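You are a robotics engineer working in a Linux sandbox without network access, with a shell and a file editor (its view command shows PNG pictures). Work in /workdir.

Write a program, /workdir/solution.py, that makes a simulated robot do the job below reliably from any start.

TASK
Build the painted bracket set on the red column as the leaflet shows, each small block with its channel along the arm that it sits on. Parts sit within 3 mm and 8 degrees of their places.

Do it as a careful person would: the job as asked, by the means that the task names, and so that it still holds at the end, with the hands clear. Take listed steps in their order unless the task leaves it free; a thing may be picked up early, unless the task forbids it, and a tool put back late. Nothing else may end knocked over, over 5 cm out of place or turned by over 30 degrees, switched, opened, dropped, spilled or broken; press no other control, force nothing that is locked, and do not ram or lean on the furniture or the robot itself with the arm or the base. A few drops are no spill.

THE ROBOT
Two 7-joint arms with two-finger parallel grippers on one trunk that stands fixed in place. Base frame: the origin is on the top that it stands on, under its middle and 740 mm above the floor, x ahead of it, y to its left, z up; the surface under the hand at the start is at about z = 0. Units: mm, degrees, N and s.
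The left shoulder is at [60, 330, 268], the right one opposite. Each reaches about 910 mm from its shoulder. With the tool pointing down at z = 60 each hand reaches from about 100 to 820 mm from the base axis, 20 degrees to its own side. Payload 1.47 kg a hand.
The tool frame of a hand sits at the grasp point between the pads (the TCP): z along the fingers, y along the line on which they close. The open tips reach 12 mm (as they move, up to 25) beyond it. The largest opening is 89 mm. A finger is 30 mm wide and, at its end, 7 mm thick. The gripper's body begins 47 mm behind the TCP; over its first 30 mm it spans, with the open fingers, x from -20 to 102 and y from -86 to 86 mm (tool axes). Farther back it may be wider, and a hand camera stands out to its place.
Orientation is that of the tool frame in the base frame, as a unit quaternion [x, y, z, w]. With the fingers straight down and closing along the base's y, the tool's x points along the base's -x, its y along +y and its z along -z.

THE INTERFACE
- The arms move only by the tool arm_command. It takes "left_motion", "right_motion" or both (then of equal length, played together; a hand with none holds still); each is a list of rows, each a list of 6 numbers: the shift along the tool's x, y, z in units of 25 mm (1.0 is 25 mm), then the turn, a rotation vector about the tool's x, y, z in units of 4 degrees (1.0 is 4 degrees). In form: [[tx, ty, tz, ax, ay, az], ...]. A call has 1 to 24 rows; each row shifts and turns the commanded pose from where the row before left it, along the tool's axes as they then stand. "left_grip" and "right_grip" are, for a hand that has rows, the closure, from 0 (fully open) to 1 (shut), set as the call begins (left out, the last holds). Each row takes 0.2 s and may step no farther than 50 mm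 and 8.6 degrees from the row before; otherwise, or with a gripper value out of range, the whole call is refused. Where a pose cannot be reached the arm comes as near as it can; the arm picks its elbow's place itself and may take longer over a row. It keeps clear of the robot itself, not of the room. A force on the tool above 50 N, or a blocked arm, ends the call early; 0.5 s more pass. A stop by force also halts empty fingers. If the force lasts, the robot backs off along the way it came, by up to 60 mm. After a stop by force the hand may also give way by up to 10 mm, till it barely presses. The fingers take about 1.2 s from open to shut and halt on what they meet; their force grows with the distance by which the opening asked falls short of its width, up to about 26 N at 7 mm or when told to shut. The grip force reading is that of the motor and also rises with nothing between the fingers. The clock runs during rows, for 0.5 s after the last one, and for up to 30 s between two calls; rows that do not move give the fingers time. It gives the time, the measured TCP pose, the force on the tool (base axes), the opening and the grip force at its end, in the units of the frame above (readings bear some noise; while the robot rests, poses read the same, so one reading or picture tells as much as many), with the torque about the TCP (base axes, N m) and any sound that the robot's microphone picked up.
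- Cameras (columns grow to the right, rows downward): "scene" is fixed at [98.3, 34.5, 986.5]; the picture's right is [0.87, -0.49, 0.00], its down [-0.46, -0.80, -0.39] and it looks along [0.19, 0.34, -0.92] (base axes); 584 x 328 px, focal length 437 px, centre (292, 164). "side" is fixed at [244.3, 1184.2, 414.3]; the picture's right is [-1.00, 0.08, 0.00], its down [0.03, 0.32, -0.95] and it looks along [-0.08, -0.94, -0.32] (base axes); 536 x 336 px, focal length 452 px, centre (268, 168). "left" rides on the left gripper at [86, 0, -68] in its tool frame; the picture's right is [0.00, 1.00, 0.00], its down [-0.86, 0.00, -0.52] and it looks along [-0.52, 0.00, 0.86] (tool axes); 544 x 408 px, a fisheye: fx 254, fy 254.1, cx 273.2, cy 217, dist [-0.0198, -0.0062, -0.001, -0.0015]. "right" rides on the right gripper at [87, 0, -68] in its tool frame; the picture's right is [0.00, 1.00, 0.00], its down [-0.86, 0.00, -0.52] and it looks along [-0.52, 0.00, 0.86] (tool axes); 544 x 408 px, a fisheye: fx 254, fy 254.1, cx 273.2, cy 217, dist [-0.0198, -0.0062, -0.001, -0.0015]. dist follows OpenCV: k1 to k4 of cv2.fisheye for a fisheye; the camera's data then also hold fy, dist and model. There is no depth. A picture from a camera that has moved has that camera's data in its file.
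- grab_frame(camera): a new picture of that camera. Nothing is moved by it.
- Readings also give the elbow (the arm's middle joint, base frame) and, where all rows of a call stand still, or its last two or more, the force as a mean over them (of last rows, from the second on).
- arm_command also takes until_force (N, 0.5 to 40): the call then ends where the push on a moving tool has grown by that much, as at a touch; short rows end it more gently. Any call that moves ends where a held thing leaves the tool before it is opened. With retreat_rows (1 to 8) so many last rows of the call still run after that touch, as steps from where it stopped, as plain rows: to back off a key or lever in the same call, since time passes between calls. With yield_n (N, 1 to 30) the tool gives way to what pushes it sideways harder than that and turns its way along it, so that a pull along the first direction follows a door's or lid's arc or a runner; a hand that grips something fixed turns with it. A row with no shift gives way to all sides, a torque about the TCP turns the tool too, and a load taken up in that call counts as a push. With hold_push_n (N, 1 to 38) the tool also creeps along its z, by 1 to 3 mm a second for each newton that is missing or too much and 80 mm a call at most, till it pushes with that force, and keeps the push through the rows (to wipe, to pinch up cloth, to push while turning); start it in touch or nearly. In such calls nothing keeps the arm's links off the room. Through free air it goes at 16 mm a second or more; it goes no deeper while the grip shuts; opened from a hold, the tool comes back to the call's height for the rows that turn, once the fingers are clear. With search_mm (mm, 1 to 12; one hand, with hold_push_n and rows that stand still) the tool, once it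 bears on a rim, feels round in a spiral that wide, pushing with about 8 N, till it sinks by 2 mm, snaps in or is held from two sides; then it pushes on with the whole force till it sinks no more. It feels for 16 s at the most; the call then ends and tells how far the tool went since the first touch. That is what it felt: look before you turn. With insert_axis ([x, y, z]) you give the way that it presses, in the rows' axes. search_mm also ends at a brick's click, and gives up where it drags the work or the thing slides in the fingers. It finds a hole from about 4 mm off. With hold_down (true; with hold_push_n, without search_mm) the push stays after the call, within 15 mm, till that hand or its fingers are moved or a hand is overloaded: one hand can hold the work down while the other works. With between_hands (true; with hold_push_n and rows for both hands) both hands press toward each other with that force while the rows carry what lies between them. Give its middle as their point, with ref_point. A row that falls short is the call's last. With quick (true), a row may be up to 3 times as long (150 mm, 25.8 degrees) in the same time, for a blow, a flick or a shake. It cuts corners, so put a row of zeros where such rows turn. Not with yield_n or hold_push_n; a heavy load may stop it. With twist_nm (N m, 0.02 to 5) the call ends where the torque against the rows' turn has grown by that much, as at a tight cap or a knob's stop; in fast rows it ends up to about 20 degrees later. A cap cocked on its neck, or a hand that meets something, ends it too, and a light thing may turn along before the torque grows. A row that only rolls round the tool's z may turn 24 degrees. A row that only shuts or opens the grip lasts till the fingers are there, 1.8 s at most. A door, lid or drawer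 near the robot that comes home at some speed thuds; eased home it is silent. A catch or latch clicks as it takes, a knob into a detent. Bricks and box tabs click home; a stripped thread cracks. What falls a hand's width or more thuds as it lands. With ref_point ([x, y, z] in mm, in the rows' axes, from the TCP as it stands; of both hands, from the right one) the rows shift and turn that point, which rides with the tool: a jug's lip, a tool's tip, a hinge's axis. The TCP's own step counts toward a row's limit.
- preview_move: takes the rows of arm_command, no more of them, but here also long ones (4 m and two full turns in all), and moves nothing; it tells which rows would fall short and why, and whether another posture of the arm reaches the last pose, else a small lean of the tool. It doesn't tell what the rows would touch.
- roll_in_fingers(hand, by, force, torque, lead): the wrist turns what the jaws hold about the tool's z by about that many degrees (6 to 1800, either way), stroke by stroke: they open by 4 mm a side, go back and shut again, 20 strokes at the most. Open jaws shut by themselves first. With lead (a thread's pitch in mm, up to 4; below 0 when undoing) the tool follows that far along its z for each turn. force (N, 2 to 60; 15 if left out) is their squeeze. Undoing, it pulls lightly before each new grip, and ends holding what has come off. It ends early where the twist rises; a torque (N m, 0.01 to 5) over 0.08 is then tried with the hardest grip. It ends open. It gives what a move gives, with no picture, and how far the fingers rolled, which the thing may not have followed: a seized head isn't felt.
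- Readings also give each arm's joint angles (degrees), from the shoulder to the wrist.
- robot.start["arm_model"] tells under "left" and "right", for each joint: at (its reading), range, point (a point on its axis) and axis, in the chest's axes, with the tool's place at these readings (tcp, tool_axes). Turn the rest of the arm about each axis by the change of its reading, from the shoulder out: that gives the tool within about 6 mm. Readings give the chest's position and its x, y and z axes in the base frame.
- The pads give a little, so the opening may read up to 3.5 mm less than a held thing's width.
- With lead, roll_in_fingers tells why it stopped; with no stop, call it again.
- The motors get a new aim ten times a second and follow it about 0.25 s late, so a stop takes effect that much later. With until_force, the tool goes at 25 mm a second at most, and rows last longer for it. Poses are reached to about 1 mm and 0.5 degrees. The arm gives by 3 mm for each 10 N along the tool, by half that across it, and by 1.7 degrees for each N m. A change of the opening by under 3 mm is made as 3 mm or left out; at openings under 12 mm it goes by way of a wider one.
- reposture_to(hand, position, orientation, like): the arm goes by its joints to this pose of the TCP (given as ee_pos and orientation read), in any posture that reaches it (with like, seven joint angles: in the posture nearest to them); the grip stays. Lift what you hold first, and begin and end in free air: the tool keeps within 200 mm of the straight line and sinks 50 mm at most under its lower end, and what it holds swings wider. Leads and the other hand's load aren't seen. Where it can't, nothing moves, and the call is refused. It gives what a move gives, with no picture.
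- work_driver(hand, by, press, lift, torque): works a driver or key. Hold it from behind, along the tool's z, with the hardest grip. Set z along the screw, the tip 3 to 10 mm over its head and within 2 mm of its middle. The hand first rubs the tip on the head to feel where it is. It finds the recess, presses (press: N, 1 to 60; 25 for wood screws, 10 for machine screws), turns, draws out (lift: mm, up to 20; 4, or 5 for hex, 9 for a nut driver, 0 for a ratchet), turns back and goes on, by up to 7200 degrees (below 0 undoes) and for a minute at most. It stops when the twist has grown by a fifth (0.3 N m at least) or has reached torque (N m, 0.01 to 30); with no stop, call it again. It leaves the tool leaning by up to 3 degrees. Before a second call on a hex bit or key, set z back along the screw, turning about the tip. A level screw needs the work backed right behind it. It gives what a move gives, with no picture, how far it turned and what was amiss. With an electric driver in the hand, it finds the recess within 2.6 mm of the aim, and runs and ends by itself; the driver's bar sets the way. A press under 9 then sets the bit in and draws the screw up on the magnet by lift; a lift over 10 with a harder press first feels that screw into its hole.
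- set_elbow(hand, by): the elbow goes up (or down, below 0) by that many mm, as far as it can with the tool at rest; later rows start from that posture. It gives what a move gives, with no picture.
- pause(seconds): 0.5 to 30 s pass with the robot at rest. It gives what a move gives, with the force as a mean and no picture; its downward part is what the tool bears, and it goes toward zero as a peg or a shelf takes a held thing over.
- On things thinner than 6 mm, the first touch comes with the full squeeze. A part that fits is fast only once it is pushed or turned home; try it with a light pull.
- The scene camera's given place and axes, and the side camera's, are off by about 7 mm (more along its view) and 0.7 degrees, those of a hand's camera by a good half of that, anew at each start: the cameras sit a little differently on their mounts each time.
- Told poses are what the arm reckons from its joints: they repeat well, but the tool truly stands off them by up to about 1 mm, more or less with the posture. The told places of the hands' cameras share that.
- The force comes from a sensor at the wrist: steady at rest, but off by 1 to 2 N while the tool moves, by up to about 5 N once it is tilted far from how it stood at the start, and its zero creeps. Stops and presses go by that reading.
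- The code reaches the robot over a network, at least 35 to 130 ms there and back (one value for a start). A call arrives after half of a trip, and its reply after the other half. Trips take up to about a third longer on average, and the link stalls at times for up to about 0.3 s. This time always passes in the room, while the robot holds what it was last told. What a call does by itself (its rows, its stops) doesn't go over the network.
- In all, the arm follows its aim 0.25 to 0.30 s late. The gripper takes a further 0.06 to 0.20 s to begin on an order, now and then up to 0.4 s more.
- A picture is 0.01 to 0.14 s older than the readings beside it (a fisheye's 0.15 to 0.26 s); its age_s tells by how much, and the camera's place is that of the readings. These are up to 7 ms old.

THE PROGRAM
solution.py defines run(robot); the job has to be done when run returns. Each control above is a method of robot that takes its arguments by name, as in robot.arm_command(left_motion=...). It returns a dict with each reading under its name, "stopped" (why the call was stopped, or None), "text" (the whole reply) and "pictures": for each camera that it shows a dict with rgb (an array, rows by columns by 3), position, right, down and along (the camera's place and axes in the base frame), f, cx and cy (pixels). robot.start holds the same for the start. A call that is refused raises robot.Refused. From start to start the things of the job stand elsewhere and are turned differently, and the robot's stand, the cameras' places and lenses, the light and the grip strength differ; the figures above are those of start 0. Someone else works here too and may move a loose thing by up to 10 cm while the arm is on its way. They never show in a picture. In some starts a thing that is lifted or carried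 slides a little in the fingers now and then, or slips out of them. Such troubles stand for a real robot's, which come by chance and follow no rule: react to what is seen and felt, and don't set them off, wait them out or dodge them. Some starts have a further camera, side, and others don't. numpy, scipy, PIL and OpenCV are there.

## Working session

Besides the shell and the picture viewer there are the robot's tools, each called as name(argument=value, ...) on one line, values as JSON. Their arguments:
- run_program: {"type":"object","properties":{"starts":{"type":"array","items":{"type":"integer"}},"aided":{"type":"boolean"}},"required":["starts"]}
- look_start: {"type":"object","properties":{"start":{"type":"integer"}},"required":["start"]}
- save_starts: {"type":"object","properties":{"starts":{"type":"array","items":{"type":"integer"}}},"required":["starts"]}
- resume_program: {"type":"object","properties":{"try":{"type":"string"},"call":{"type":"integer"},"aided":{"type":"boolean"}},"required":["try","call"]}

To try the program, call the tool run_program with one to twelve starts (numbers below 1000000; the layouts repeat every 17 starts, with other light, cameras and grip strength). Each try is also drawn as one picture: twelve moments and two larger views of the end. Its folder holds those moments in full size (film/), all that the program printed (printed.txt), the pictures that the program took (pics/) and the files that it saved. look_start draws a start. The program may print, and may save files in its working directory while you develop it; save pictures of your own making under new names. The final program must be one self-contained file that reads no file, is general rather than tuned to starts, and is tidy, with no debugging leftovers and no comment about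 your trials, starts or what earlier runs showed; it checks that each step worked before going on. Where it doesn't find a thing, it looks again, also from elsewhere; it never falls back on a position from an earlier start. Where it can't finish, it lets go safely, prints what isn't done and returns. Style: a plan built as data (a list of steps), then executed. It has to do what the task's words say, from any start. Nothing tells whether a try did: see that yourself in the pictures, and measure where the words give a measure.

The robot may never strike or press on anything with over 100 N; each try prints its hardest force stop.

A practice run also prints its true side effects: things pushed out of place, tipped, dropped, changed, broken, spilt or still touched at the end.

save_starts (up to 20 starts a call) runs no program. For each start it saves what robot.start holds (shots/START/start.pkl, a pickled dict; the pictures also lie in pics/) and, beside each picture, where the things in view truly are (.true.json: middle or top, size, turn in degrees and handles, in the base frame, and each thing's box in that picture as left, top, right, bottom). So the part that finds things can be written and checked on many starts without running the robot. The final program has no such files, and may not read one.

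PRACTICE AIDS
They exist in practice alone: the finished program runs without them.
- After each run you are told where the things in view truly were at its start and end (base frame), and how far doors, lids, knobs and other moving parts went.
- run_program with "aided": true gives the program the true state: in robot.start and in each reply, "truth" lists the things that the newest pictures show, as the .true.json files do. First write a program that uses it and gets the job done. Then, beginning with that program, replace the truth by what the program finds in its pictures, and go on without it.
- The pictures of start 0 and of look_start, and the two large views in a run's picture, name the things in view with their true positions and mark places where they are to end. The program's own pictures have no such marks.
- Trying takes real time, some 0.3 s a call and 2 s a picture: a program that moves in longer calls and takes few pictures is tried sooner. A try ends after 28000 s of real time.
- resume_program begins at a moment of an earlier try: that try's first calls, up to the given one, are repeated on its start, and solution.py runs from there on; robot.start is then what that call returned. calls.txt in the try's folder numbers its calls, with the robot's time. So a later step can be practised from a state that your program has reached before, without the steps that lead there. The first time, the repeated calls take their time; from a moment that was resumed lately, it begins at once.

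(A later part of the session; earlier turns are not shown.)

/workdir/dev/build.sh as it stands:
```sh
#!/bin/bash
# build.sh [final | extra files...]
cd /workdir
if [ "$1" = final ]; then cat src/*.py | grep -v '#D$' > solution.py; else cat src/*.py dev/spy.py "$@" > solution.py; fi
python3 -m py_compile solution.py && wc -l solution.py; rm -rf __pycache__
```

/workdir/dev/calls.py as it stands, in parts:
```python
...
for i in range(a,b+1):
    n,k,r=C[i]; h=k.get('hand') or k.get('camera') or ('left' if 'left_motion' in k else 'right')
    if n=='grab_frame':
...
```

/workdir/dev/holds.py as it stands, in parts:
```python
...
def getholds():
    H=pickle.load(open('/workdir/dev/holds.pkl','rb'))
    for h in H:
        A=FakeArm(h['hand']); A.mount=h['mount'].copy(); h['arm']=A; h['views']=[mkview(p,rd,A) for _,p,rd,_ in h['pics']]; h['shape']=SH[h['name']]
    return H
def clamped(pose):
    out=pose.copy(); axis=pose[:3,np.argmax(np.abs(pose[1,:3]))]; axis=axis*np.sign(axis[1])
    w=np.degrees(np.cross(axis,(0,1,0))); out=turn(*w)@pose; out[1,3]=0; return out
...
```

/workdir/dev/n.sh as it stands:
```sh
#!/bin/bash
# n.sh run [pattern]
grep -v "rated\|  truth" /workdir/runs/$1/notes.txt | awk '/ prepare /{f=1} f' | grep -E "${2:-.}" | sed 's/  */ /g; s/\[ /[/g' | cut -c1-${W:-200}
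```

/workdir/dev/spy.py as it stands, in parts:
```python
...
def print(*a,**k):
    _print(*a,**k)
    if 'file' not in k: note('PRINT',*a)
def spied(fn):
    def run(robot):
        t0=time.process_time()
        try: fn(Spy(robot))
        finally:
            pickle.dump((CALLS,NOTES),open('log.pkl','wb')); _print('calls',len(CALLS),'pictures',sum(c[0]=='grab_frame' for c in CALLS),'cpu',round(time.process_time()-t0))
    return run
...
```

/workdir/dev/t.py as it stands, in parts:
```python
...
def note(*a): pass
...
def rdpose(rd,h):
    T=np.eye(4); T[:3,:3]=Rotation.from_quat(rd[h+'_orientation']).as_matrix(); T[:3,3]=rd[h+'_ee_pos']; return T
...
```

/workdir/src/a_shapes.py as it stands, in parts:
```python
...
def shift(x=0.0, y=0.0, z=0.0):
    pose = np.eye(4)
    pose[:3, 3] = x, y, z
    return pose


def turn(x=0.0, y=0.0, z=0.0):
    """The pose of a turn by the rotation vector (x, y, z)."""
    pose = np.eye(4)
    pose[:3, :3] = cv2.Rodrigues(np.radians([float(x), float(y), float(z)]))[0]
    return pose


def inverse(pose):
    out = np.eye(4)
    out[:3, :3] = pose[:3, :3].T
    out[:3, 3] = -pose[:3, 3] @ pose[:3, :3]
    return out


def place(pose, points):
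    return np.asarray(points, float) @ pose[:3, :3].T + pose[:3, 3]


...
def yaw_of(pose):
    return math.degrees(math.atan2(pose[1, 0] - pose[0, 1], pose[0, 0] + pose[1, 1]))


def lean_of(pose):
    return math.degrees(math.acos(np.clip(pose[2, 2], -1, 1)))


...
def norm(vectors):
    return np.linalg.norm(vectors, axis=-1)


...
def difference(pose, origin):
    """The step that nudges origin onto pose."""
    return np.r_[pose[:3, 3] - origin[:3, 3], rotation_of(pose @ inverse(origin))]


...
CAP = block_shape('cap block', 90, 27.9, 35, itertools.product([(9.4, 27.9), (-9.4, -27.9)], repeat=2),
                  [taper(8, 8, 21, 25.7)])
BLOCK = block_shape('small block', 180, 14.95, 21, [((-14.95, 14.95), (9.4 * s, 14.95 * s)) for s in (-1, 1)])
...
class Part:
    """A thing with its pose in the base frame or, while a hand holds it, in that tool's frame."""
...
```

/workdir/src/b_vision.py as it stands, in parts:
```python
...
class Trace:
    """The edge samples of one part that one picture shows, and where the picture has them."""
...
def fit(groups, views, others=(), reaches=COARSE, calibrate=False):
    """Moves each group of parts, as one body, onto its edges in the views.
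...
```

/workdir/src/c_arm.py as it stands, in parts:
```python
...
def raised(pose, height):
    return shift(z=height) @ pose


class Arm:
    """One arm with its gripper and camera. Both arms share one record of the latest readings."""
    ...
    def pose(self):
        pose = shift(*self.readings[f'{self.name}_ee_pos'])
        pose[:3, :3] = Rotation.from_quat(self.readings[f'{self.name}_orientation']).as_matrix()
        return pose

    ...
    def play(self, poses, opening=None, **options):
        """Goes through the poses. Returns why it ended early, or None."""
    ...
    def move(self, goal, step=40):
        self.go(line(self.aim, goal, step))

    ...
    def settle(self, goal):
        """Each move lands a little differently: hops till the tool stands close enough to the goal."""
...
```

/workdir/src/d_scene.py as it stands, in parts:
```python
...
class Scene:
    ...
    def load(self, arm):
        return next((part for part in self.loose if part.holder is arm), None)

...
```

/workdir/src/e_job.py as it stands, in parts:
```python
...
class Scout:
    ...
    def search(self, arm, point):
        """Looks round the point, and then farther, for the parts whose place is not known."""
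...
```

```bash
cd /workdir && cat > /tmp/e2.py <<'EOF'
__name__='x'; exec(open('/workdir/dev/holds.py').read())
H=[h for h in getholds() if h['run'][-2:] not in ('51','56','59')]
from collections import defaultdict
def about(p,q):
    d=difference(p,q); return d
for gamma in (1,1.5):
    R=defaultdict(list)
    for h in H:
        if len(h['views'])<3: continue
        for v in h['views']: v.rgb=(v.data['rgb'].astype(np.float32)/128)**gamma*128
        p=Part(h['shape'],clamped(h['prior']),h['arm']); a0,=fit([([p],(2,1,.2,.3,.1,.5))],h['views'][:1],(),(8,6,4,3,2,1.5,1.5)); ref=p.pose; row=[a0,*difference(ref,clamped(h['prior']))[[0,1,5]]]
        for vs in (h['views'][:1],h['views'][1:]):
            q=Part(h['shape'],ref,h['arm']); a,=fit([([q],(4,.5,4,.3,5,.3))],vs,(),(3,2,1.5,1.5,1.5,1.5)); row+=[a,*difference(q.pose,ref)[[0,2,4]]]
        row+=list(np.array(row[9:12])-row[5:8]); R[h['name']].append(row)
    print('gamma',gamma,'cols: a0 x y yaw | a dx dz dp | a dx dz dp | diff')
    for k,r in R.items(): r=np.array(r); print(k[:11].ljust(11),len(r),'mean',r.mean(0)); print(' '*14,'std ',r.std(0))
EOF
OMP_NUM_THREADS=1 python3 /tmp/e2.py
```

```text
gamma 1 cols: a0 x y yaw | a dx dz dp | a dx dz dp | diff
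cap block   9 mean [ 0.81  0.05  0.42 -0.03  0.81  0.26 -0.13  0.35  0.77  0.33 -0.09  0.33  0.06  0.03 -0.03]
               std  [0.03 0.25 0.33 0.2  0.03 0.17 0.13 0.32 0.03 0.22 0.18 0.23 0.24 0.15 0.26]
short green 9 mean [ 0.75 -0.04  0.2  -0.03  0.77 -0.22 -0.06 -0.51  0.78 -0.21  0.08 -0.08  0.    0.14  0.43]
               std  [0.07 0.33 0.49 0.2  0.05 0.22 0.33 0.28 0.09 0.56 0.39 0.47 0.57 0.43 0.72]
short blue  9 mean [ 0.85 -0.02  0.21  0.02  0.89 -0.5   0.47 -0.31  0.87 -0.36  0.23 -0.32  0.14 -0.25 -0.01]
               std  [0.07 0.31 0.3  0.23 0.05 0.53 0.3  0.33 0.05 0.84 0.39 0.49 0.5  0.28 0.38]
small block 67 mean [ 0.8  -0.3   0.24 -0.04  0.81 -0.32  0.28 -0.2   0.77 -0.27  0.17 -0.42  0.05 -0.11 -0.22]
               std  [0.09 0.38 0.46 0.13 0.09 0.54 0.55 0.64 0.13 0.9  0.78 0.91 0.77 0.73 0.85]
long green  9 mean [ 0.73 -0.03  0.47 -0.01  0.76 -0.11  0.15  0.05  0.76 -0.17  0.01 -0.02 -0.06 -0.14 -0.06]
               std  [0.1  0.2  0.52 0.16 0.07 0.3  0.34 0.27 0.05 0.43 0.3  0.32 0.41 0.26 0.29]
long blue a 10 mean [ 0.83  0.15  0.04 -0.01  0.84 -0.02  0.44  0.13  0.71 -0.08 -0.24 -0.04 -0.06 -0.68 -0.17]
               std  [0.08 0.27 0.56 0.17 0.08 0.32 0.33 0.25 0.2  0.75 1.11 0.63 0.69 1.22 0.65]
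gamma 1.5 cols: a0 x y yaw | a dx dz dp | a dx dz dp | diff
cap block   9 mean [ 0.78  0.06  0.42 -0.02  0.78  0.07 -0.07  0.07  0.72  0.22 -0.06  0.09  0.14  0.    0.02]
               std  [0.03 0.24 0.33 0.21 0.02 0.16 0.1  0.25 0.03 0.2  0.18 0.18 0.29 0.17 0.29]
short green 9 mean [ 0.67 -0.01  0.21 -0.05  0.69  0.03 -0.24 -0.    0.69  0.11 -0.13 -0.11  0.08  0.1  -0.11]
               std  [0.06 0.34 0.49 0.2  0.05 0.28 0.34 0.52 0.12 0.53 0.23 0.44 0.69 0.34 0.8 ]
short blue  9 mean [ 0.84  0.    0.19  0.03  0.85 -0.37  0.2  -0.29  0.83 -0.4   0.2  -0.43 -0.03 -0.01 -0.14]
               std  [0.06 0.31 0.29 0.22 0.06 0.43 0.22 0.32 0.06 0.81 0.31 0.55 0.49 0.23 0.35]
small block 67 mean [ 0.73 -0.25  0.27 -0.02  0.73 -0.17  0.07 -0.42  0.68 -0.23  0.07 -0.56 -0.06 -0.   -0.14]
               std  [0.09 0.38 0.48 0.12 0.1  0.5  0.55 0.7  0.14 0.73 0.69 0.83 0.61 0.57 0.98]
long green  9 mean [ 0.62 -0.01  0.47 -0.02  0.65 -0.08  0.17  0.12  0.66 -0.11  0.15  0.15 -0.03 -0.01  0.03]
               std  [0.09 0.21 0.51 0.16 0.09 0.28 0.35 0.27 0.09 0.46 0.33 0.39 0.39 0.29 0.23]
long blue a 10 mean [ 0.8   0.18  0.04 -0.02  0.8   0.23  0.28  0.28  0.69 -0.43 -0.32 -0.4  -0.66 -0.6  -0.68]
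               std  [0.09 0.28 0.56 0.17 0.11 0.36 0.33 0.28 0.22 0.57 0.73 0.52 0.62 0.88 0.62]
```

```bash
cd /workdir && python3 - <<'EOF'
import pickle
C,N=pickle.load(open('/workdir/runs/018_start54/log.pkl','rb'))
for i in range(548,566):
    n,k,r=C[i]
    if n=='arm_command' and i in (562,563): print(i,{a:b for a,b in r.items() if a not in('text','truth','pictures')}); print(r['text'])
EOF
W=150 dev/n.sh 018_start54 "=====|down|guides"; cat dev/exp5.py | head -30
```

```text
563 {'stopped': None, 'clock': 703.0, 'left_ee_pos': [421.4, -167.6, 252.5], 'left_orientation': [-0.102, 0.99, 0.01, 0.101], 'left_force': [-0.1, 1.0, -0.7], 'left_moment': [-0.16, -0.03, -0.02], 'left_grip_width': 30.0, 'left_grip_force': 27.8, 'left_joint angles': [55.5, 24.6, 3.0, 81.9, -12.9, 69.9, -105.9], 'left_elbow': [153.8, 188.8, 513.1], 'right_ee_pos': [88.9, -658.7, 350.0], 'right_orientation': [0.738, -0.675, -0.001, 0.0], 'right_force': [0.1, 0.8, -0.1], 'right_moment': [-0.12, 0.0, 0.01], 'right_grip_width': 28.0, 'right_grip_force': 0.0, 'right_joint angles': [-81.6, -28.5, -2.4, 123.6, -1.3, 85.0, 1.3], 'right_elbow': [43.9, -238.2, 551.3], "left joints allow a turn about the tool's z of": [70.0, -310.0], 'chest position': [0.0, -0.1, 268.0], 'chest axes': [[1.0, 0.0, 0.0], [0.0, 1.0, 0.0], [0.0, 0.0, 1.0]]}
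clock: 703.0
left_ee_pos: [421.4, -167.6, 252.5]
left_orientation: [-0.102, 0.99, 0.01, 0.101]
left_force: [-0.1, 1.0, -0.7]
left_moment: [-0.16, -0.03, -0.02]
left_grip_width: 30.0
left_grip_force: 27.8
left_joint angles: [55.5, 24.6, 3.0, 81.9, -12.9, 69.9, -105.9]
left_elbow: [153.8, 188.8, 513.1]
right_ee_pos: [88.9, -658.7, 350.0]
right_orientation: [0.738, -0.675, -0.001, 0.0]
right_force: [0.1, 0.8, -0.1]
right_moment: [-0.12, 0.0, 0.01]
right_grip_width: 28.0
right_grip_force: 0.0
right_joint angles: [-81.6, -28.5, -2.4, 123.6, -1.3, 85.0, 1.3]
right_elbow: [43.9, -238.2, 551.3]
left joints allow a turn about the tool's z of: [70.0, -310.0]
chest position: [0.0, -0.1, 268.0]
chest axes: [[1.0, 0.0, 0.0], [0.0, 1.0, 0.0], [0.0, 0.0, 1.0]]
[129 t174] ===== cap block left 0.00 True [253.17 18.85 -0.47] [366.28 -58.14 31.15 -0.02 0.08 25.06]
[155 t226] guides [0.92]
[158 t233] down [0 0] [0.23 0.17 0.7 0.01 0.1 0.26] [-0.90 0.50 1.90] None
[167 t242] ===== short green arm right 4.30 True [163.48 179.01 0.06] [479.35 75.94 33.06 0.02 0. -149.4 ]
[199 t286] guides [0.88]
[205 t294] down [0 0] [-0.02 0.85 0. 0.43 -0.14 -0.18] [0.40 3.10 0.10] None
[214 t302] ===== short blue arm right 0.00 True [417.86 178.69 0.07] [595.34 54.06 41.56 0.01 -0.02 18.7 ]
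[240 t329] guides [0.95 0.95]
[243 t336] down [0 0] [-0.12 0.14 0.31 0.1 0.06 -0.09] [-0.60 -0.30 2.40] None
[252 t343] ===== lower block 1 left 0.00 True [262.06 -82.17 -0.7 ] [459.03 -63.86 27.27 -0.07 0.01 -6.53]
[284 t381] guides [0.73]
[289 t390] down [0 0] [-0.09 0.63 3.42 0.26 0.16 0.11] [-0.50 0.10 -0.20] stopped in row 6 (left ha
[292 t394] down [0.80 0] [0.51 -0.77 6.22 -0.28 -0.14 0.11] [-1.40 1.00 0.50] stopped in row 6 (left ha
[295 t398] down [-0.80 0] [-0.29 0.93 -0.18 0.19 0.07 0.11] [-0.40 0.70 0.90] None
[304 t406] ===== lower block 2 left 0.10 True [443.65 -234.42 -0.46] [682.45 -55.78 27.51 -0.01 -0.03 -15.67]
[330 t435] guides [0.64]
[333 t441] down [0 0] [-0.02 -0.12 -0.44 -0.13 0.23 -0.14] [-0.40 0.30 1.50] None
[342 t448] ===== lower block 3 left 0.10 True [339.02 -247.4 0.65] [641.28 -64.19 28.62 -0.01 0.01 -51.41]
[368 t476] guides [0.96]
[371 t482] down [0 0] [-0.78 -0.69 2.19 0.03 0.3 0.06] [-0.70 0.80 -0.30] stopped in row 6 (left ha
[380 t489] ===== lower block 4 left 1.00 True [244.45 -172.78 0.09] [535.53 -69.84 28.06 -0.05 0.02 11.22]
[406 t517] guides [0.92]
[409 t522] down [0 0] [0.09 0.11 -0.08 -0. 0.22 -0.03] [-0.60 0.70 1.30] None
[418 t529] ===== long green arm left 4.50 True [270.13 209.87 -1.02] [240.3 -27.75 41.78 -19.55 -3.96 -78.38]
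[444 t561] guides [0.2 0.71]
[447 t567] down [0 0] [-0.09 -0.57 -0.05 0.1 -0.16 -0.19] [-0.80 0.40 1.00] None
[456 t574] ===== long blue arm left 3.00 True [353.76 202.49 -1.65] [309.91 -18.72 46.37 0.01 0.06 109.57]
[482 t606] guides [0. 0. 0.89]
[486 t615] down [0 0] [-0.17 0.37 -0.39 -0.19 0.01 0.04] [-1.00 1.10 0.40] None
[495 t623] ===== upper block 1 left 0.00 True [203.46 -73.37 0.38] [428.11 -70.4 28.35 -0.04 0.05 -70.55]
[521 t649] guides [0.75]
[527 t659] down [0 0] [0.46 1.08 2.04 -0.2 0.03 0.21] [-0.70 1.00 -0.70] stopped in row 6 (left ha
[536 t666] ===== upper block 2 left 3.10 True [303.05 -340.13 -0.09] [707.74 -69.99 30.56 -1.84 -11.86 171.15]
[562 t701] guides [0.5]
[568 t710] down [0 0] [0.3 -0.41 -0.59 -0.14 -0.01 -0.1 ] [-0.10 0.90 0.50] None
[577 t717] ===== upper block 3 right 0.00 True [154.44 69.16 0. ] [410.21 76.7 27.97 0.06 -0.03 -7.09]
[609 t759] guides [0.97]
[612 t766] down [0 0] [-0.67 0.58 2.8 -0.07 0. 0.07] [0.00 0.60 -0.30] stopped in row 6 (right h
[616 t771] down [0.80 0] [0.83 0.48 5.5 -0.07 0. 0.07] [-0.80 0.50 1.50] stopped in row 6 (right h
[620 t776] down [-0.80 0] [-0.87 0.18 -0.7 -0.06 -0.11 0.07] [-0.70 0.70 2.20] None
[629 t784] ===== upper block 4 right 8.50 True [106.81 -10.95 -0.53] [318.86 80.32 31.25 18.13 -8.45 -115.08]
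[655 t815] guides [0.84]
[658 t820] down [0 0] [0.88 0.02 -0.34 -0.03 0.13 -0.14] [0.60 1.00 1.00] None

def run2(robot):
    B=Builder(robot); L,R=B.arms; rng=np.random.default_rng(1); out=[]
    for arm in B.arms:
        arm.move(raised(arm.aim, max(0, 350 - arm.aim[2, 3]))); B.travel(arm, arm.rest)
    for A,n,base in ((L,170,L),(R,90,L)):
        B.travel(A,A.chain.from_polar([330,0,340,0,0,0] if A is L else [560,60,340,0,0,0]))
        for opening in (50,89):
          A.grip(opening)
          for k in range(n//2):
            if A is L:
                bearing=rng.uniform(-50,60); roll=rng.uniform(-165,165); tilt=rng.choice([0,0,-15,-25,-35,15,25,35,45]); z=rng.choice([25,35,45,70,110,200])
                far=A.chain.from_polar([260,bearing,z+30,0,0,roll])@turn(y=tilt); far[2,3]=z
                d=-turn(z=bearing)[:3,0]
            else:
                bearing=rng.uniform(-90,30); roll=rng.uniform(-165,165); tilt=rng.choice([0,-15,-25,-35,15,25,35]); z=rng.choice([25,35,45,70])
                p=base.chain.shoulder*(1,1,0)+turn(z=bearing)[:3,0]*230; pol=A.chain.polar(shift(*p))
                far=A.chain.from_polar([pol[0],pol[1],z,0,0,roll])@turn(y=tilt); d=-turn(z=bearing)[:3,0]
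            a=A.chain.polar(A.aim); b=A.chain.polar(raised(far,100))
            poses=[A.chain.from_polar(a+(b-a)*s) for s in (.25,.5,.75,1)]+[far]+[shift(*d*10*i)@far for i in range(1,20)]
            r=robot.preview_move(**{A.name+'_motion':A.rows(poses)}); out.append((A.name,opening,poses,r['text']))
        B.travel(A,A.rest)
    pickle.dump(out,open('guard.pkl','wb'))
_note=note
def note(*a): pass
run=spied(run2)
```

```bash
cd /workdir && cat > /tmp/e3.py <<'EOF'
import re,glob,numpy as np
from collections import defaultdict
np.set_printoptions(precision=2,suppress=True,linewidth=200)
T=defaultdict(list); D=defaultdict(list); A=defaultdict(list)
num=lambda s:np.array([float(x) for x in re.findall(r'-?\d+\.?\d*',s)])
for f in sorted(glob.glob('/workdir/runs/018_*/notes.txt')):
    step=None; k=0
    for l in open(f):
        if int(l[1:l.index(' ')])>900: break
        l=l[l.index(']')+2:]
        if l.startswith('====='): step=re.sub(r' (\d )?(left|right).*','',l[6:].strip()); k=0; seq=[]
        if l.startswith('hold'): st='steady' in l
        if l.startswith('  true held'):
            k+=1
            if k==2 and st: T[step].append(num(l)[:3])
        if l.startswith('down'): n=num(l); seq.append(f'{n[0]:.1f},{n[1]:.1f}:{n[4]:.1f}')
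        if l.startswith('after'):
            D[step].append(seq); A[step].append(num(l)[:8])
for k,v in T.items(): v=np.array(v); print(k.ljust(16),len(v),'true-held mean',v.mean(0),'std',v.std(0), 'after',np.median(A[k],0)[[0,2,3,4]] if A[k] else '')
for k,v in D.items(): print(k,len(v),[' '.join(s) for s in v if len(s)>1])
EOF
python3 /tmp/e3.py
```

```text
cap block        11 true-held mean [-0.38 -0.2   0.48] std [0.4  0.56 0.4 ] after [ 0.9  -0.01 -0.12  0.43]
short green arm  11 true-held mean [ 0.47 -0.42 -0.12] std [0.46 0.47 0.76] after [ 0.88  0.2  -0.14  0.17]
lower block      45 true-held mean [ 0.46 -0.23 -0.01] std [0.61 0.49 0.54] after [ 0.9   0.2  -0.18  0.39]
long green arm   11 true-held mean [ 0.16 -0.53 -0.19] std [0.59 0.44 0.41] after [0.88 0.25 0.1  0.61]
long blue arm    9 true-held mean [ 0.14 -0.22 -0.11] std [0.95 0.35 1.2 ] after [ 0.92 -0.1   0.1   0.77]
upper block      38 true-held mean [ 0.47 -0.32 -0.08] std [0.96 0.58 0.9 ] after [0.88 0.07 0.01 0.42]
short blue arm   10 true-held mean [ 0.2  -0.07 -0.12] std [0.52 0.31 0.6 ] after [0.96 0.04 0.22 0.06]
cap block 12 ['0.0,0.0:9.8 0.8,0.0:0.6', '0.0,0.0:9.5 0.8,0.0:0.5', '0.0,0.0:9.4 0.8,0.0:0.6', '0.0,0.0:9.7 0.8,0.0:9.7 -0.8,0.0:11.3 0.0,0.7:10.3 0.0,-0.7:9.5 0.0,0.0:10.6 1.5,0.0:0.7', '0.0,0.0:9.6 0.8,0.0:0.9', '0.0,0.0:9.9 0.8,0.0:0.7', '0.0,0.0:9.9 0.8,0.0:0.7']
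short green arm 12 ['0.0,0.0:13.7 0.8,0.0:0.9']
short blue arm 12 ['0.0,0.0:12.4 0.8,0.0:12.4 -0.8,0.0:-0.1', '0.0,0.0:12.6 0.8,0.0:0.2', '0.0,0.0:13.2 0.8,0.0:13.3 -0.8,0.0:13.1 0.0,0.7:13.1 0.0,-0.7:13.2 0.0,0.0:12.2 1.5,0.0:12.4 -1.5,0.0:-0.3', '0.0,0.0:11.2 0.8,0.0:11.5 -0.8,0.0:-0.5']
lower block 48 ['0.0,0.0:4.1 0.8,0.0:5.5 -0.8,0.0:-0.3', '0.0,0.0:3.5 0.8,0.0:4.3 -0.8,0.0:3.8 0.0,0.7:3.0 0.0,-0.7:4.0 0.0,0.0:3.5 1.5,0.0:3.5 -1.5,0.0:3.4 0.8,0.7:3.9 0.8,-0.7:3.6 -0.8,0.7:-1.0', '0.0,0.0:3.4 0.8,0.0:6.2 -0.8,0.0:-0.2', '0.0,0.0:4.5 0.8,0.0:5.6 -0.8,0.0:-0.4', '0.0,0.0:2.2 0.8,0.0:2.2 -0.8,0.0:2.2 0.0,0.7:2.6 0.0,-0.7:2.9 0.0,0.0:3.0 1.5,0.0:2.8 -1.5,0.0:0.8', '0.0,0.0:4.2 0.8,0.0:5.3 -0.8,0.0:-0.3', '0.0,0.0:5.4 0.8,0.0:6.2 -0.8,0.0:4.9 0.0,0.7:4.9 0.0,-0.7:5.5 0.0,0.0:0.2', '0.0,0.0:4.9 0.8,0.0:5.0 -0.8,0.0:0.8']
long green arm 12 []
long blue arm 12 ['0.0,0.0:24.8 0.8,0.0:1.0', '0.0,0.0:27.6 0.8,0.0:28.0 -0.8,0.0:2.9 0.0,0.7:8.7 0.0,-0.7:8.6 0.0,0.0:28.7 1.5,0.0:29.5 -1.5,0.0:4.4 0.8,0.7:28.5 0.8,-0.7:28.0 -0.8,0.7:2.9 -0.8,-0.7:-1.3', '0.0,0.0:27.9 0.8,0.0:28.4 -0.8,0.0:3.1 0.0,0.7:3.0 0.0,-0.7:2.8 0.0,0.0:25.9 1.5,0.0:26.1 -1.5,0.0:1.3', '0.0,0.0:7.5 0.8,0.0:-0.1']
upper block 40 ['0.0,0.0:2.4 0.8,0.0:0.5', '0.0,0.0:4.1 0.8,0.0:5.6 -0.8,0.0:-0.2', '0.0,0.0:2.6 0.8,0.0:0.1', '0.0,0.0:2.8 0.8,0.0:5.5 -0.8,0.0:-0.7', '0.0,0.0:3.6 0.8,0.0:3.8 -0.8,0.0:-0.0', '0.0,0.0:4.7 0.8,0.0:4.8 -0.8,0.0:-0.5', '0.0,0.0:12.8 0.8,0.0:11.0 -0.8,0.0:11.1 0.0,0.7:10.6 0.0,-0.7:10.2 0.0,0.0:0.4', '0.0,0.0:2.8 0.8,0.0:3.0 -0.8,0.0:0.6']
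```

```bash
cd /workdir && cat > /tmp/e4.py <<'EOF'
__name__='x'; exec(open('/workdir/dev/holds.py').read())
H=[h for h in getholds() if h['run'][-2:] not in ('51','56','59')]
from collections import defaultdict
for shape in (BLOCK,CAP):
    R=defaultdict(list); X=[]; ims=[]
    for h in H:
        if h['shape'] is not shape or len(h['views'])<3: continue
        pr=clamped(h['prior']); 
        if shape is BLOCK and abs(pr[1,1])<.7: continue
        if lean_of(pr)<175: continue
        for k in range(4):
            if pr[1,1]<.7: pr=pr@turn(z=90)
        for v,(i,_,rd,t) in zip(h['views'],h['pics']):
            p=Part(shape,pr,h['arm']); fit([([p],(2,1,.1,.3,.1,.5))],[v],(),(6,4,3,2,1.5,1.5))
            X.append(place(inverse(v.tool),t['centre'])-p.middle)
            tr=Trace(v,p,[]); tr.search(1.5); g=v.rgb.mean(2)
            s=lambda d:cv2.remap(g,(tr.found+d*tr.normals)[None,:,0].astype(np.float32),(tr.found+d*tr.normals)[None,:,1].astype(np.float32),1)[0]
            c=np.log((s(2)+5)/(s(-2)+5))
            for q,tg,o,cl,n,cc in zip(tr.points,tr.tangents,tr.offsets,tr.clear,tr.normals,c):
                if cl>.5 and abs(tg[1])>.9: R[(round(q[0],1),round(q[2],1))].append((o*n[1],cc*n[1]))
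    print(shape.name,len(X),'true-mine',np.mean(X,0),np.std(X,0))
    for k,r in sorted(R.items()): r=np.array(r); print(k,len(r),'down-offset median %.2f'%np.median(r[:,0]),'contrast(below brighter) %.2f'%np.median(r[:,1]),'slope %.2f, at zero %.2f'%tuple(np.polyfit(r[:,1],r[:,0],1)))
EOF
OMP_NUM_THREADS=1 python3 /tmp/e4.py; cat dev/shapefit.py | head -50
```

```text
small block 102 true-mine [ 0.1  -0.29  0.19] [0.69 0.64 0.66]
(np.float64(-15.0), np.float64(8.4)) 1606 down-offset median -0.19 contrast(below brighter) 0.05 slope 0.37, at zero -0.28
(np.float64(-15.0), np.float64(12.6)) 730 down-offset median 0.57 contrast(below brighter) -0.44 slope -0.54, at zero 0.28
(np.float64(-15.0), np.float64(21.0)) 560 down-offset median 0.18 contrast(below brighter) -0.51 slope -0.01, at zero 0.17
(np.float64(-14.9), np.float64(8.4)) 382 down-offset median -0.50 contrast(below brighter) -0.15 slope 0.24, at zero -0.50
(np.float64(-10.9), np.float64(0.0)) 1115 down-offset median 0.02 contrast(below brighter) -0.05 slope -0.19, at zero 0.02
(np.float64(14.9), np.float64(12.6)) 914 down-offset median 0.08 contrast(below brighter) 0.64 slope -0.09, at zero 0.23
(np.float64(15.0), np.float64(21.0)) 595 down-offset median -0.27 contrast(below brighter) 0.84 slope -0.14, at zero -0.17
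cap block 21 true-mine [-0.2  -0.27  0.42] [0.46 0.51 0.45]
(np.float64(-27.9), np.float64(14.0)) 832 down-offset median 0.02 contrast(below brighter) 0.06 slope 0.04, at zero 0.06
(np.float64(-27.9), np.float64(21.0)) 163 down-offset median 0.11 contrast(below brighter) -0.21 slope -0.90, at zero -0.09
(np.float64(-27.9), np.float64(35.0)) 285 down-offset median -0.23 contrast(below brighter) 0.20 slope -1.55, at zero -0.14
(np.float64(-20.4), np.float64(0.0)) 418 down-offset median -0.34 contrast(below brighter) 0.09 slope -0.05, at zero -0.40
(np.float64(-9.4), np.float64(35.0)) 374 down-offset median 0.36 contrast(below brighter) -1.18 slope -0.29, at zero 0.05
(np.float64(-8.0), np.float64(21.0)) 105 down-offset median -1.15 contrast(below brighter) -0.50 slope 0.86, at zero -0.66
(np.float64(-8.0), np.float64(25.7)) 77 down-offset median 0.31 contrast(below brighter) 0.40 slope -0.32, at zero 0.44
(np.float64(8.0), np.float64(25.7)) 148 down-offset median 0.10 contrast(below brighter) -0.37 slope -0.41, at zero -0.01
(np.float64(9.4), np.float64(21.0)) 162 down-offset median -0.28 contrast(below brighter) -0.33 slope 0.32, at zero 0.02
(np.float64(9.4), np.float64(35.0)) 352 down-offset median -0.03 contrast(below brighter) 0.78 slope 0.18, at zero -0.14
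(np.float64(27.9), np.float64(21.0)) 209 down-offset median 0.12 contrast(below brighter) 0.63 slope 0.28, at zero -0.16
(np.float64(27.9), np.float64(35.0)) 310 down-offset median 0.17 contrast(below brighter) 0.43 slope -0.01, at zero 0.22
exec(open('/workdir/dev/t.py').read())
import sys
def blk(w,c,fl,top,z1,z2,w0,w1):
    ears=[box((-w,w),(s*c,s*w),(fl,top)) for s in (-1,1)]
    return Shape('small block','gold',180,[taper(w0,w1,0,z1),taper(w1,w,z1,z2),taper(w,w,z2,fl),*ears])
def cap(w,c,fl,top,z1,z2,w0,w1,b,bz):
    ears=[box((a*c,a*w),(s*c,s*w),(fl,top)) for s in (-1,1) for a in (-1,1)]
    return Shape('cap block','gold',90,[taper(w0,w1,0,z1),taper(w1,w,z1,z2),taper(w,w,z2,fl),taper(b,b,fl,bz),*ears])
def col(w,z0,z1,r,r2,zr,zt,t,t2,zc,ztop):
    tenon=np.r_[taper(t,t,zt,zc),taper(t2,t2,zc,ztop)[4:]]
    return Shape('column','red',90,[taper(w,w,z0,z1),tenon,taper(r,r2,zr,zt,sides=32)],smooth=[taper(r,r,z1,zr,sides=32),taper(36,36,z1,46,sides=16)])
def mkarm(name,colour):
    def f(peg,foot,h,w,e,pw,ph,nw,fw,fw2):
        end,top=e,foot+h
        notch=[(nw,top)] if colour=='blue' else [(nw+1.5,top),(nw,top-1.5)]
        outline=[(nw,foot),(end-27,foot),(end-15,foot+2),(end-7,foot+6),(end-2,foot+11.5),(end,foot+17.01),(end,top),*notch]
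        stand=[(nw,0),(fw,0),(fw2,5.01),(fw2,foot),(nw,foot)]
        L='long' in name
        web=(foot+13.01,top) if colour=='blue' else (0 if L else 5,foot+13.01)
        pieces=[box((-nw,nw),(-w,w),web)]
        for side in (-1,1):
            for profile in [outline,stand] if L else [outline]: pieces.append(np.array([(side*x,y,z) for x,z in profile for y in (-w,w)],float))
            pieces.append(taper(pw,pw,top,top+ph,side*peg))
        return Shape(name,colour,180,pieces)
    return f
M={'lg':(mkarm('long green arm','green'),[90,12.5,26,9.01,104,3.52,6.8,9.4,32,35]),'lb':(mkarm('long blue arm','blue'),[90,12.5,26,9.01,104,3.52,6.8,9.4,32,35]),
'sg':(mkarm('short green arm','green'),[50,0,26,9.01,64,3.52,6.8,9.4,32,35]),'sb':(mkarm('short blue arm','blue'),[50,0,26,9.01,64,3.52,6.8,9.4,32,35]),
'b':(blk,[15,9.4,12.5,20.7,4.1,8.2,11,12.2]),'c':(cap,[28,9.4,21.02,35.01,7.03,14.05,21.03,22.8,8,25.6]),'p':(col,[64.8,2.5,36.3,24,22,117,126,7,5.9,136,138])}
mk,x=M[sys.argv[1]]; x=np.array(x,float); x0=x.copy(); name=mk(*x).name; inst=[]
for run in sys.argv[2:]:
    V,C,N=loadrun(run)
    for j,n in enumerate(N):
        vs=[v for c,v in V.items() if c<n[0]][-2:]
        if n[1] in('over','gripped'):
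            P=state(N,V,n[0]-1,n[1])
            if n[1]=='over':
                if name=='column':
                    if len(n[4])==1: inst.append((P[-1],vs,P,(3,3,.3,.05,.05,2)))
                    continue
                p=[p for p in P if p.holder][0]; vs=vs[-1:]; d=(3,.5,.5,.5,1,.5)
            else: p=min(P,key=lambda p:norm(p.middle-vs[-1].tool[:3,3])); d=(3,3,.5,.1,.1,3)
            if p.shape.name==name: inst.append((p,vs,P,d))
        if n[1]=='prepare' and name=='column':
            P=state(N,V,n[0]-1,n[1]); inst.append((P[-1],[v for c,v in V.items() if c<n[0]][-6:],P,(3,3,.3,.05,.05,2)))
print(len(inst)); starts=[i[0].pose.copy() for i in inst]
for it in range(5):
    sh=mk(*x); D=[(mk(*(x+1e-5*e)).points-sh.points)/1e-5 for e in np.eye(len(x))]
    if name=='column': COLUMN=sh
    H=np.eye(len(x))/1.0**2; g=(x-x0)/1.0**2; ag=[]
    for (p,vs,P,d),s0 in zip(inst,starts):
```

```bash
cd /workdir && cat > dev/exp6.py <<'EOF'

def run2(robot):
    C0,_=pickle.load(open('/workdir/runs/018_start54/log.pkl','rb')) if False else (None,None)
    rd=dict(robot.start); h=max(('left','right'),key=lambda h:rd[h+'_grip_force'])
    A=Arm.__new__(Arm); A.robot,A.name,A.readings=robot,h,rd; A.aim=A.pose
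    goal=min((np.array(g) for g in GOALS),key=lambda g:norm(g[:2,3]-A.pose[:2,3])+abs(g[2,3]+32-A.pose[2,3]))
    heading=turn(z=yaw_of(goal@turn(x=180)))
    for along,across in [(0,0),(1.2,0),(-1.2,0),(0,1.2),(2.5,0),(0,2.5),(4,0),(0,0)]:
        top=shift(*place(heading,(along,across,10)))@goal; A.move(raised(top,1),5); A.settle(top); A.play([A.aim]*4); f0=np.array(rd[h+'_force']); out=[]
        for z in (7.5,6,4.5,3,1.5,0,-1.5):
            p=raised(A.aim,goal[2,3]+z-A.aim[2,3]); A.play([p]*4); f=np.array(rd[h+'_force'])-f0; d=inverse(heading)[:3,:3]@(A.pose[:3,3]-goal[:3,3])
            out.append(f'{d[2]:.1f}({d[0]:.1f},{d[1]:.1f}):{f[2]:.1f}/{norm(f[:2]):.1f}')
            if f[2]>3.5: break
        note('off',along,across,' '.join(out)); A.move(raised(A.aim,goal[2,3]+11-A.aim[2,3]),3)
    note('text',rd['text'][-400:])
run=spied(run2)
EOF
python3 - <<'EOF'
exec(open('/workdir/dev/t.py').read())
C,N=pickle.load(open('/workdir/runs/018_start54/log.pkl','rb')); G=[]
for c in (409,527,568,620):
    h='left' if 'left_motion' in C[c][1] else 'right'; G.append(rdpose(C[c][2],h).round(5).tolist())
open('/workdir/dev/goals.py','w').write('\nGOALS='+repr(G)+'\n')
EOF
dev/build.sh dev/goals.py dev/exp6.py; sed -n 405,409p runs/018_start54/calls.txt | cut -c1-100
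```

```text
1550 solution.py
405 517.2 s arm_command
406 517.2 s grab_frame
407 518.8 s arm_command
408 519.9 s arm_command
409 521.7 s arm_command
```

resume_program(try="018_start54", call=405, aided=true)

```text
start 54: the program ran to its end; ended at 633 s after 88 calls; force stops 0; side effects: dougong block3 is still touched; picture: runs/019_start54/film.png
truly, at the start (base frame, mm): column plinth middle [408.0, -78.0, 69.0], turned -168.0 degrees; large cap block middle [254.0, 19.0, 18.0], turned 57.0 degrees; short green arm middle [164.0, 179.0, 17.0], turned 106.0 degrees; short blue arm middle [418.0, 179.0, 17.0], turned 73.0 degrees; small block middle [155.0, 69.0, 11.0], turned -111.0 degrees; small block middle [304.0, -340.0, 11.0], turned -169.0 degrees; small block middle [262.0, -82.0, 11.0], turned 110.0 degrees; small block middle [245.0, -173.0, 11.0], turned -59.0 degrees; long green arm middle [271.0, 210.0, 23.0], turned 74.0 degrees; long blue arm middle [353.0, 203.0, 23.0], turned -89.0 degrees; small block middle [203.0, -73.0, 11.0], turned 39.0 degrees; small block middle [339.0, -247.0, 11.0], turned 64.0 degrees; small block middle [107.0, -11.0, 11.0], turned 145.0 degrees; small block middle [444.0, -235.0, 11.0], turned 19.0 degrees; leaflet middle [612.0, 1.0, 133.0], turned -90.0 degrees; marble slab middle [338.0, -485.0, 89.0], turned -90.0 degrees
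truly, at the end (base frame, mm): column plinth middle [408.0, -78.0, 69.0], turned -168.0 degrees; large cap block middle [408.0, -78.0, 143.0], turned 11.0 degrees; short green arm middle [408.0, -78.0, 163.0], turned 101.0 degrees; short blue arm middle [408.0, -78.0, 163.0], turned 12.0 degrees; small block middle [155.0, 69.0, 11.0], turned -111.0 degrees; small block middle [304.0, -340.0, 11.0], turned -169.0 degrees; small block middle [399.0, -29.0, 183.0], turned 101.0 degrees; small block middle [457.0, -68.0, 194.0], turned -168.0 degrees; long green arm middle [271.0, 210.0, 23.0], turned 74.0 degrees; long blue arm middle [353.0, 203.0, 23.0], turned -89.0 degrees; small block middle [203.0, -73.0, 11.0], turned 39.0 degrees; small block middle [360.0, -88.0, 183.0], turned -168.0 degrees; small block middle [107.0, -11.0, 11.0], turned 145.0 degrees; small block middle [418.0, -127.0, 183.0], turned -78.0 degrees; leaflet middle [612.0, 1.0, 133.0], turned -90.0 degrees; carved bracket middle [244.0, -545.0, 46.0], turned -180.0 degrees
calls 89 pictures 0 cpu 0
```

resume_program(try="018_start54", call=561, aided=true)

```text
start 54: the program ran to its end; ended at 834 s after 101 calls; force stops 0; side effects: dougong block1 is still touched; picture: runs/020_start54/film.png
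truly, at the start (base frame, mm): column plinth middle [408.0, -78.0, 69.0], turned -168.0 degrees; large cap block middle [254.0, 19.0, 18.0], turned 57.0 degrees; short green arm middle [164.0, 179.0, 17.0], turned 106.0 degrees; short blue arm middle [418.0, 179.0, 17.0], turned 73.0 degrees; small block middle [155.0, 69.0, 11.0], turned -111.0 degrees; small block middle [304.0, -340.0, 11.0], turned -169.0 degrees; small block middle [262.0, -82.0, 11.0], turned 110.0 degrees; small block middle [245.0, -173.0, 11.0], turned -59.0 degrees; long green arm middle [271.0, 210.0, 23.0], turned 74.0 degrees; long blue arm middle [353.0, 203.0, 23.0], turned -89.0 degrees; small block middle [203.0, -73.0, 11.0], turned 39.0 degrees; small block middle [339.0, -247.0, 11.0], turned 64.0 degrees; small block middle [107.0, -11.0, 11.0], turned 145.0 degrees; small block middle [444.0, -235.0, 11.0], turned 19.0 degrees; leaflet middle [612.0, 1.0, 133.0], turned -90.0 degrees; marble slab middle [338.0, -485.0, 89.0], turned -90.0 degrees
truly, at the end (base frame, mm): column plinth middle [408.0, -78.0, 69.0], turned -168.0 degrees; large cap block middle [408.0, -78.0, 143.0], turned 12.0 degrees; short green arm middle [408.0, -78.0, 163.0], turned 101.0 degrees; short blue arm middle [408.0, -78.0, 163.0], turned 11.0 degrees; small block middle [155.0, 69.0, 11.0], turned -111.0 degrees; small block middle [425.0, -168.0, 229.0], turned -78.0 degrees; small block middle [398.0, -29.0, 182.0], turned 101.0 degrees; small block middle [457.0, -68.0, 183.0], turned -169.0 degrees; long green arm middle [408.0, -79.0, 195.0], turned 101.0 degrees; long blue arm middle [408.0, -79.0, 196.0], turned 11.0 degrees; small block middle [391.0, 9.0, 221.0], turned 101.0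 degrees; small block middle [359.0, -88.0, 183.0], turned -169.0 degrees; small block middle [107.0, -11.0, 11.0], turned 145.0 degrees; small block middle [418.0, -127.0, 183.0], turned -79.0 degrees; leaflet middle [612.0, 1.0, 133.0], turned -90.0 degrees; marble slab middle [338.0, -485.0, 89.0], turned -90.0 degrees
calls 102 pictures 0 cpu 0
```

resume_program(try="018_start54", call=608, aided=true)

```text
start 54: the program ran to its end; ended at 880 s after 92 calls; force stops 0; side effects: dougong block0 is still touched; picture: runs/021_start54/film.png
truly, at the start (base frame, mm): column plinth middle [408.0, -78.0, 69.0], turned -168.0 degrees; large cap block middle [254.0, 19.0, 18.0], turned 57.0 degrees; short green arm middle [164.0, 179.0, 17.0], turned 106.0 degrees; short blue arm middle [418.0, 179.0, 17.0], turned 73.0 degrees; small block middle [155.0, 69.0, 11.0], turned -111.0 degrees; small block middle [304.0, -340.0, 11.0], turned -169.0 degrees; small block middle [262.0, -82.0, 11.0], turned 110.0 degrees; small block middle [245.0, -173.0, 11.0], turned -59.0 degrees; long green arm middle [271.0, 210.0, 23.0], turned 74.0 degrees; long blue arm middle [353.0, 203.0, 23.0], turned -89.0 degrees; small block middle [203.0, -73.0, 11.0], turned 39.0 degrees; small block middle [339.0, -247.0, 11.0], turned 64.0 degrees; small block middle [107.0, -11.0, 11.0], turned 145.0 degrees; small block middle [444.0, -235.0, 11.0], turned 19.0 degrees; leaflet middle [612.0, 1.0, 133.0], turned -90.0 degrees; marble slab middle [338.0, -485.0, 89.0], turned -90.0 degrees
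truly, at the end (base frame, mm): column plinth middle [408.0, -78.0, 69.0], turned -168.0 degrees; large cap block middle [409.0, -78.0, 143.0], turned 12.0 degrees; short green arm middle [409.0, -78.0, 163.0], turned 102.0 degrees; short blue arm middle [409.0, -78.0, 163.0], turned 12.0 degrees; small block middle [320.0, -96.0, 231.0], turned -169.0 degrees; small block middle [427.0, -167.0, 221.0], turned -78.0 degrees; small block middle [399.0, -29.0, 183.0], turned 102.0 degrees; small block middle [458.0, -68.0, 183.0], turned -168.0 degrees; long green arm middle [409.0, -78.0, 195.0], turned 102.0 degrees; long blue arm middle [409.0, -79.0, 195.0], turned 12.0 degrees; small block middle [391.0, 10.0, 221.0], turned 102.0 degrees; small block middle [360.0, -88.0, 183.0], turned -169.0 degrees; small block middle [107.0, -11.0, 11.0], turned 145.0 degrees; small block middle [419.0, -127.0, 183.0], turned -79.0 degrees; leaflet middle [612.0, 1.0, 133.0], turned -90.0 degrees; carved bracket middle [244.0, -425.0, 46.0], turned -180.0 degrees
calls 93 pictures 0 cpu 0
```

```bash
cd /workdir && for r in 019 020 021; do echo $r; grep -v "^left\|^right" runs/${r}_start54/notes.txt | cut -c1-230 | head -9; done; tail -5 runs/021_start54/notes.txt | cut -c1-200
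```

```text
019
[11 t532] off 0 0 7.5(-0.3,-0.1):-0.1/0.2 5.5(-0.3,-0.0):0.0/0.4 4.8(-0.5,0.0):0.8/0.5 3.0(0.0,0.0):-0.1/0.4 1.0(0.1,-0.0):0.1/0.3 0.2(-0.2,0.2):0.5/0.1 -0.2(-0.6,0.4):3.0/0.3
[22 t546] off 1.20 0 7.8(1.5,0.1):0.0/0.2 6.1(1.1,-0.0):0.8/0.8 5.7(1.2,-0.2):2.2/1.9 4.7(0.3,-0.3):3.4/2.5 4.2(-0.2,-0.4):4.3/2.5
[33 t561] off -1.20 0 7.0(-1.6,0.4):0.2/0.1 6.2(-1.7,0.7):0.6/0.4 4.3(-1.5,0.6):0.8/0.1 3.1(-1.3,0.5):0.0/0.4 1.1(-1.3,0.6):-0.2/0.6 0.1(-1.0,0.4):0.2/0.4 -0.3(-1.5,0.6):2.3/0.5
[46 t578] off 0 1.20 6.9(0.0,1.0):0.0/0.4 6.3(-0.2,1.2):-0.1/0.4 5.3(-0.1,1.1):0.8/1.0 4.2(-0.8,0.9):2.4/1.6 3.7(-1.1,0.8):3.5/2.5 0.2(0.2,0.6):0.4/0.5 0.0(0.1,0.6):2.1/0.9
[55 t589] off 2.50 0 7.4(2.3,0.3):0.2/0.3 6.8(2.0,0.6):1.9/0.9 5.2(1.6,0.6):2.1/1.2 4.8(1.7,0.4):3.2/1.9 3.5(0.8,0.4):3.6/2.0
[66 t604] off 0 2.50 7.3(0.1,2.5):0.3/0.3 6.4(-0.1,2.8):0.8/0.3 4.3(-0.3,2.7):0.4/0.4 3.2(-0.1,2.7):0.6/0.4 1.2(-0.3,2.6):0.1/0.3 0.1(-0.1,2.6):0.4/0.2 -0.2(-0.5,2.6):2.6/0.7
[75 t616] off 4 0 7.8(3.9,-0.1):-0.2/0.2 6.7(3.3,0.0):1.7/0.7 5.6(2.9,0.3):2.3/1.4 5.3(3.1,0.2):3.4/1.9 3.9(2.1,0.4):4.0/2.8
[87 t631] off 0 0 7.4(-0.2,-0.1):0.1/0.3 6.5(-0.5,0.0):0.5/0.1 4.5(-0.5,0.1):0.2/0.4 3.3(-0.3,-0.0):0.3/0.4 1.6(-0.3,-0.1):0.3/0.1 0.3(-0.6,-0.2):0.3/0.1 0.0(-0.7,-0.1):2.1/0.5
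[88 t633] text : [0.738, -0.675, -0.001, 0.0]
020
[10 t715] off 0 0 8.0(-0.2,0.2):0.3/0.2 6.0(-0.3,0.3):0.3/0.1 5.2(-0.2,0.1):0.7/0.2 2.7(-0.1,0.1):0.0/0.2 1.8(-0.1,0.7):0.4/0.2 0.7(-0.1,0.4):0.2/0.4 -0.8(-0.2,1.0):2.2/0.9
[22 t731] off 1.20 0 7.3(1.1,0.3):-0.1/0.2 6.4(0.9,0.3):-0.1/0.2 4.1(1.2,0.3):0.1/0.5 3.2(1.2,0.4):0.4/0.4 1.0(1.1,0.3):0.1/0.2 0.1(0.9,0.4):0.5/0.2 -1.1(1.2,0.8):2.6/1.2
[33 t745] off -1.20 0 7.4(-1.1,0.1):0.2/0.3 5.7(-1.1,0.5):1.8/0.9 5.0(-0.9,0.7):1.9/0.8 1.8(-1.3,-0.0):-0.1/0.3 1.2(-1.1,0.4):0.3/0.3 0.0(-1.2,0.3):0.8/0.3 -1.1(-1.1,0.4):2.4/0.9
[44 t760] off 0 1.20 6.9(-0.1,1.5):0.3/0.3 5.2(-0.1,1.5):0.4/0.7 4.3(-0.4,1.6):0.8/0.3 1.8(-0.2,1.5):0.0/1.1 0.6(-0.3,1.5):0.3/0.9 -0.6(-0.2,1.4):0.6/0.6 -2.0(-0.1,2.1):2.1/0.4
[58 t778] off 2.50 0 6.6(2.7,0.2):1.1/0.9 5.0(2.8,0.3):2.1/1.4 3.5(2.7,0.4):2.2/1.5 2.9(2.6,0.5):2.5/1.8 2.0(2.7,0.8):2.9/2.0 -0.8(2.3,0.0):1.4/0.7 -2.2(2.1,0.4):1.9/1.4
[72 t796] off 0 2.50 6.3(-0.2,3.2):1.4/0.7 5.0(-0.2,3.4):2.4/1.6 3.6(0.0,3.5):2.5/1.4 0.8(-0.6,2.3):-0.5/0.9 -0.4(-0.5,2.6):0.0/0.6 -1.5(-0.6,2.7):0.4/0.3 -2.8(-0.1,3.2):2.1/1.0
[86 t814] off 4 0 5.9(3.9,0.5):1.6/0.7 4.6(3.5,0.3):2.4/1.0 3.4(3.7,0.5):2.7/1.1 2.1(3.6,0.6):3.3/2.1 -0.9(3.3,0.0):1.9/1.1 -2.5(3.3,0.1):1.2/0.1 -3.1(3.5,0.4):1.9/0.7
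[100 t832] off 0 0 4.5(0.6,-0.0):-0.1/0.4 3.1(0.6,-0.2):-0.3/0.7 2.2(0.6,-0.0):-0.2/0.6 0.1(0.4,-0.3):-0.5/0.6 -0.7(0.6,0.3):0.9/0.2 -1.5(0.6,0.3):2.1/1.0 -2.9(0.5,0.3):3.1/1.6
[101 t834] text : [0.738, -0.675, -0.001, 0.0]
021
[10 t773] off 0 0 7.3(-0.3,-0.5):0.0/0.2 5.3(-0.0,-0.6):0.1/0.4 4.3(-0.1,-0.4):0.1/0.4 1.9(-0.0,-0.5):-0.1/0.4 1.1(-0.1,-0.4):0.6/0.2 0.0(-0.4,-0.2):1.5/0.3 -0.9(-0.6,0.0):3.3/1.2
[20 t786] off 1.20 0 6.9(0.9,0.3):-0.1/0.2 6.2(0.8,0.4):1.2/0.5 4.6(0.5,0.4):2.2/1.5 3.9(0.3,0.4):3.3/2.3 3.1(0.0,0.6):6.0/5.2
[33 t803] off -1.20 0 6.7(-0.8,0.5):0.4/0.4 6.1(-1.3,-0.7):0.3/0.4 3.9(-1.4,-0.6):0.0/0.6 2.9(-2.0,-0.3):0.2/0.6 1.0(-1.7,-0.4):0.1/0.7 0.1(-1.7,-0.4):1.2/0.2 -1.2(-1.7,-0.4):2.1/0.6
[43 t816] off 0 1.20 7.4(-0.3,1.1):0.1/0.1 5.8(-0.3,1.0):1.0/0.4 4.4(-0.4,1.0):1.4/0.8 3.2(-0.7,0.9):2.5/1.6 2.5(-0.6,1.0):4.4/3.9
[55 t831] off 2.50 0 7.6(2.4,-0.1):0.5/0.1 5.8(2.4,0.0):0.9/0.4 4.9(2.1,-0.2):1.5/0.9 3.4(1.8,0.0):2.2/1.4 2.2(2.0,0.1):3.1/2.3 -0.1(2.5,-0.1):1.5/0.8 -1.6(2.4,-0.2):1.3/0.8
[66 t846] off 0 2.50 7.6(-0.3,2.2):1.3/0.6 5.7(-0.2,2.3):1.3/0.4 4.9(-0.3,2.3):2.1/1.0 3.7(-0.7,2.2):2.7/1.5 1.9(-0.1,2.1):2.1/1.0 0.1(-0.5,1.9):1.9/0.9 -1.0(-0.7,2.5):3.3/2.1
[77 t860] off 4 0 7.5(3.8,-0.4):0.8/0.2 5.7(4.0,-0.5):1.2/0.4 4.9(3.5,-0.1):1.9/1.0 3.8(3.5,-0.1):2.7/1.6 1.8(3.9,-0.2):2.1/1.0 0.4(3.6,-0.2):1.6/0.8 -1.3(3.6,-0.1):1.1/0.5
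[91 t879] off 0 0 7.4(-0.1,0.4):-0.1/0.1 5.4(0.4,0.4):0.0/0.3 4.4(-0.0,0.4):-0.2/0.2 3.3(0.1,0.4):-0.1/0.0 1.3(-0.1,-0.4):0.3/0.1 0.2(-0.3,-0.0):1.7/0.6 -0.6(-0.2,0.0):3.1/1.3
[92 t880] text n: [0.995, 0.1, 0.0, 0.005]
right_joint angles: [46.8, -24.0, -3.9, 136.7, -2.2, 67.6, 32.6]
right_elbow: [14.1, -384.0, 557.1]
right joints allow a turn about the tool's z of: [190.0, -270.0]
chest position: [0.0, -0.1, 268.0]
chest axes: [[1.0, 0.0, 0.0], [0.0, 1.0, 0.0], [0.0, 0.0, 1.0]]
```

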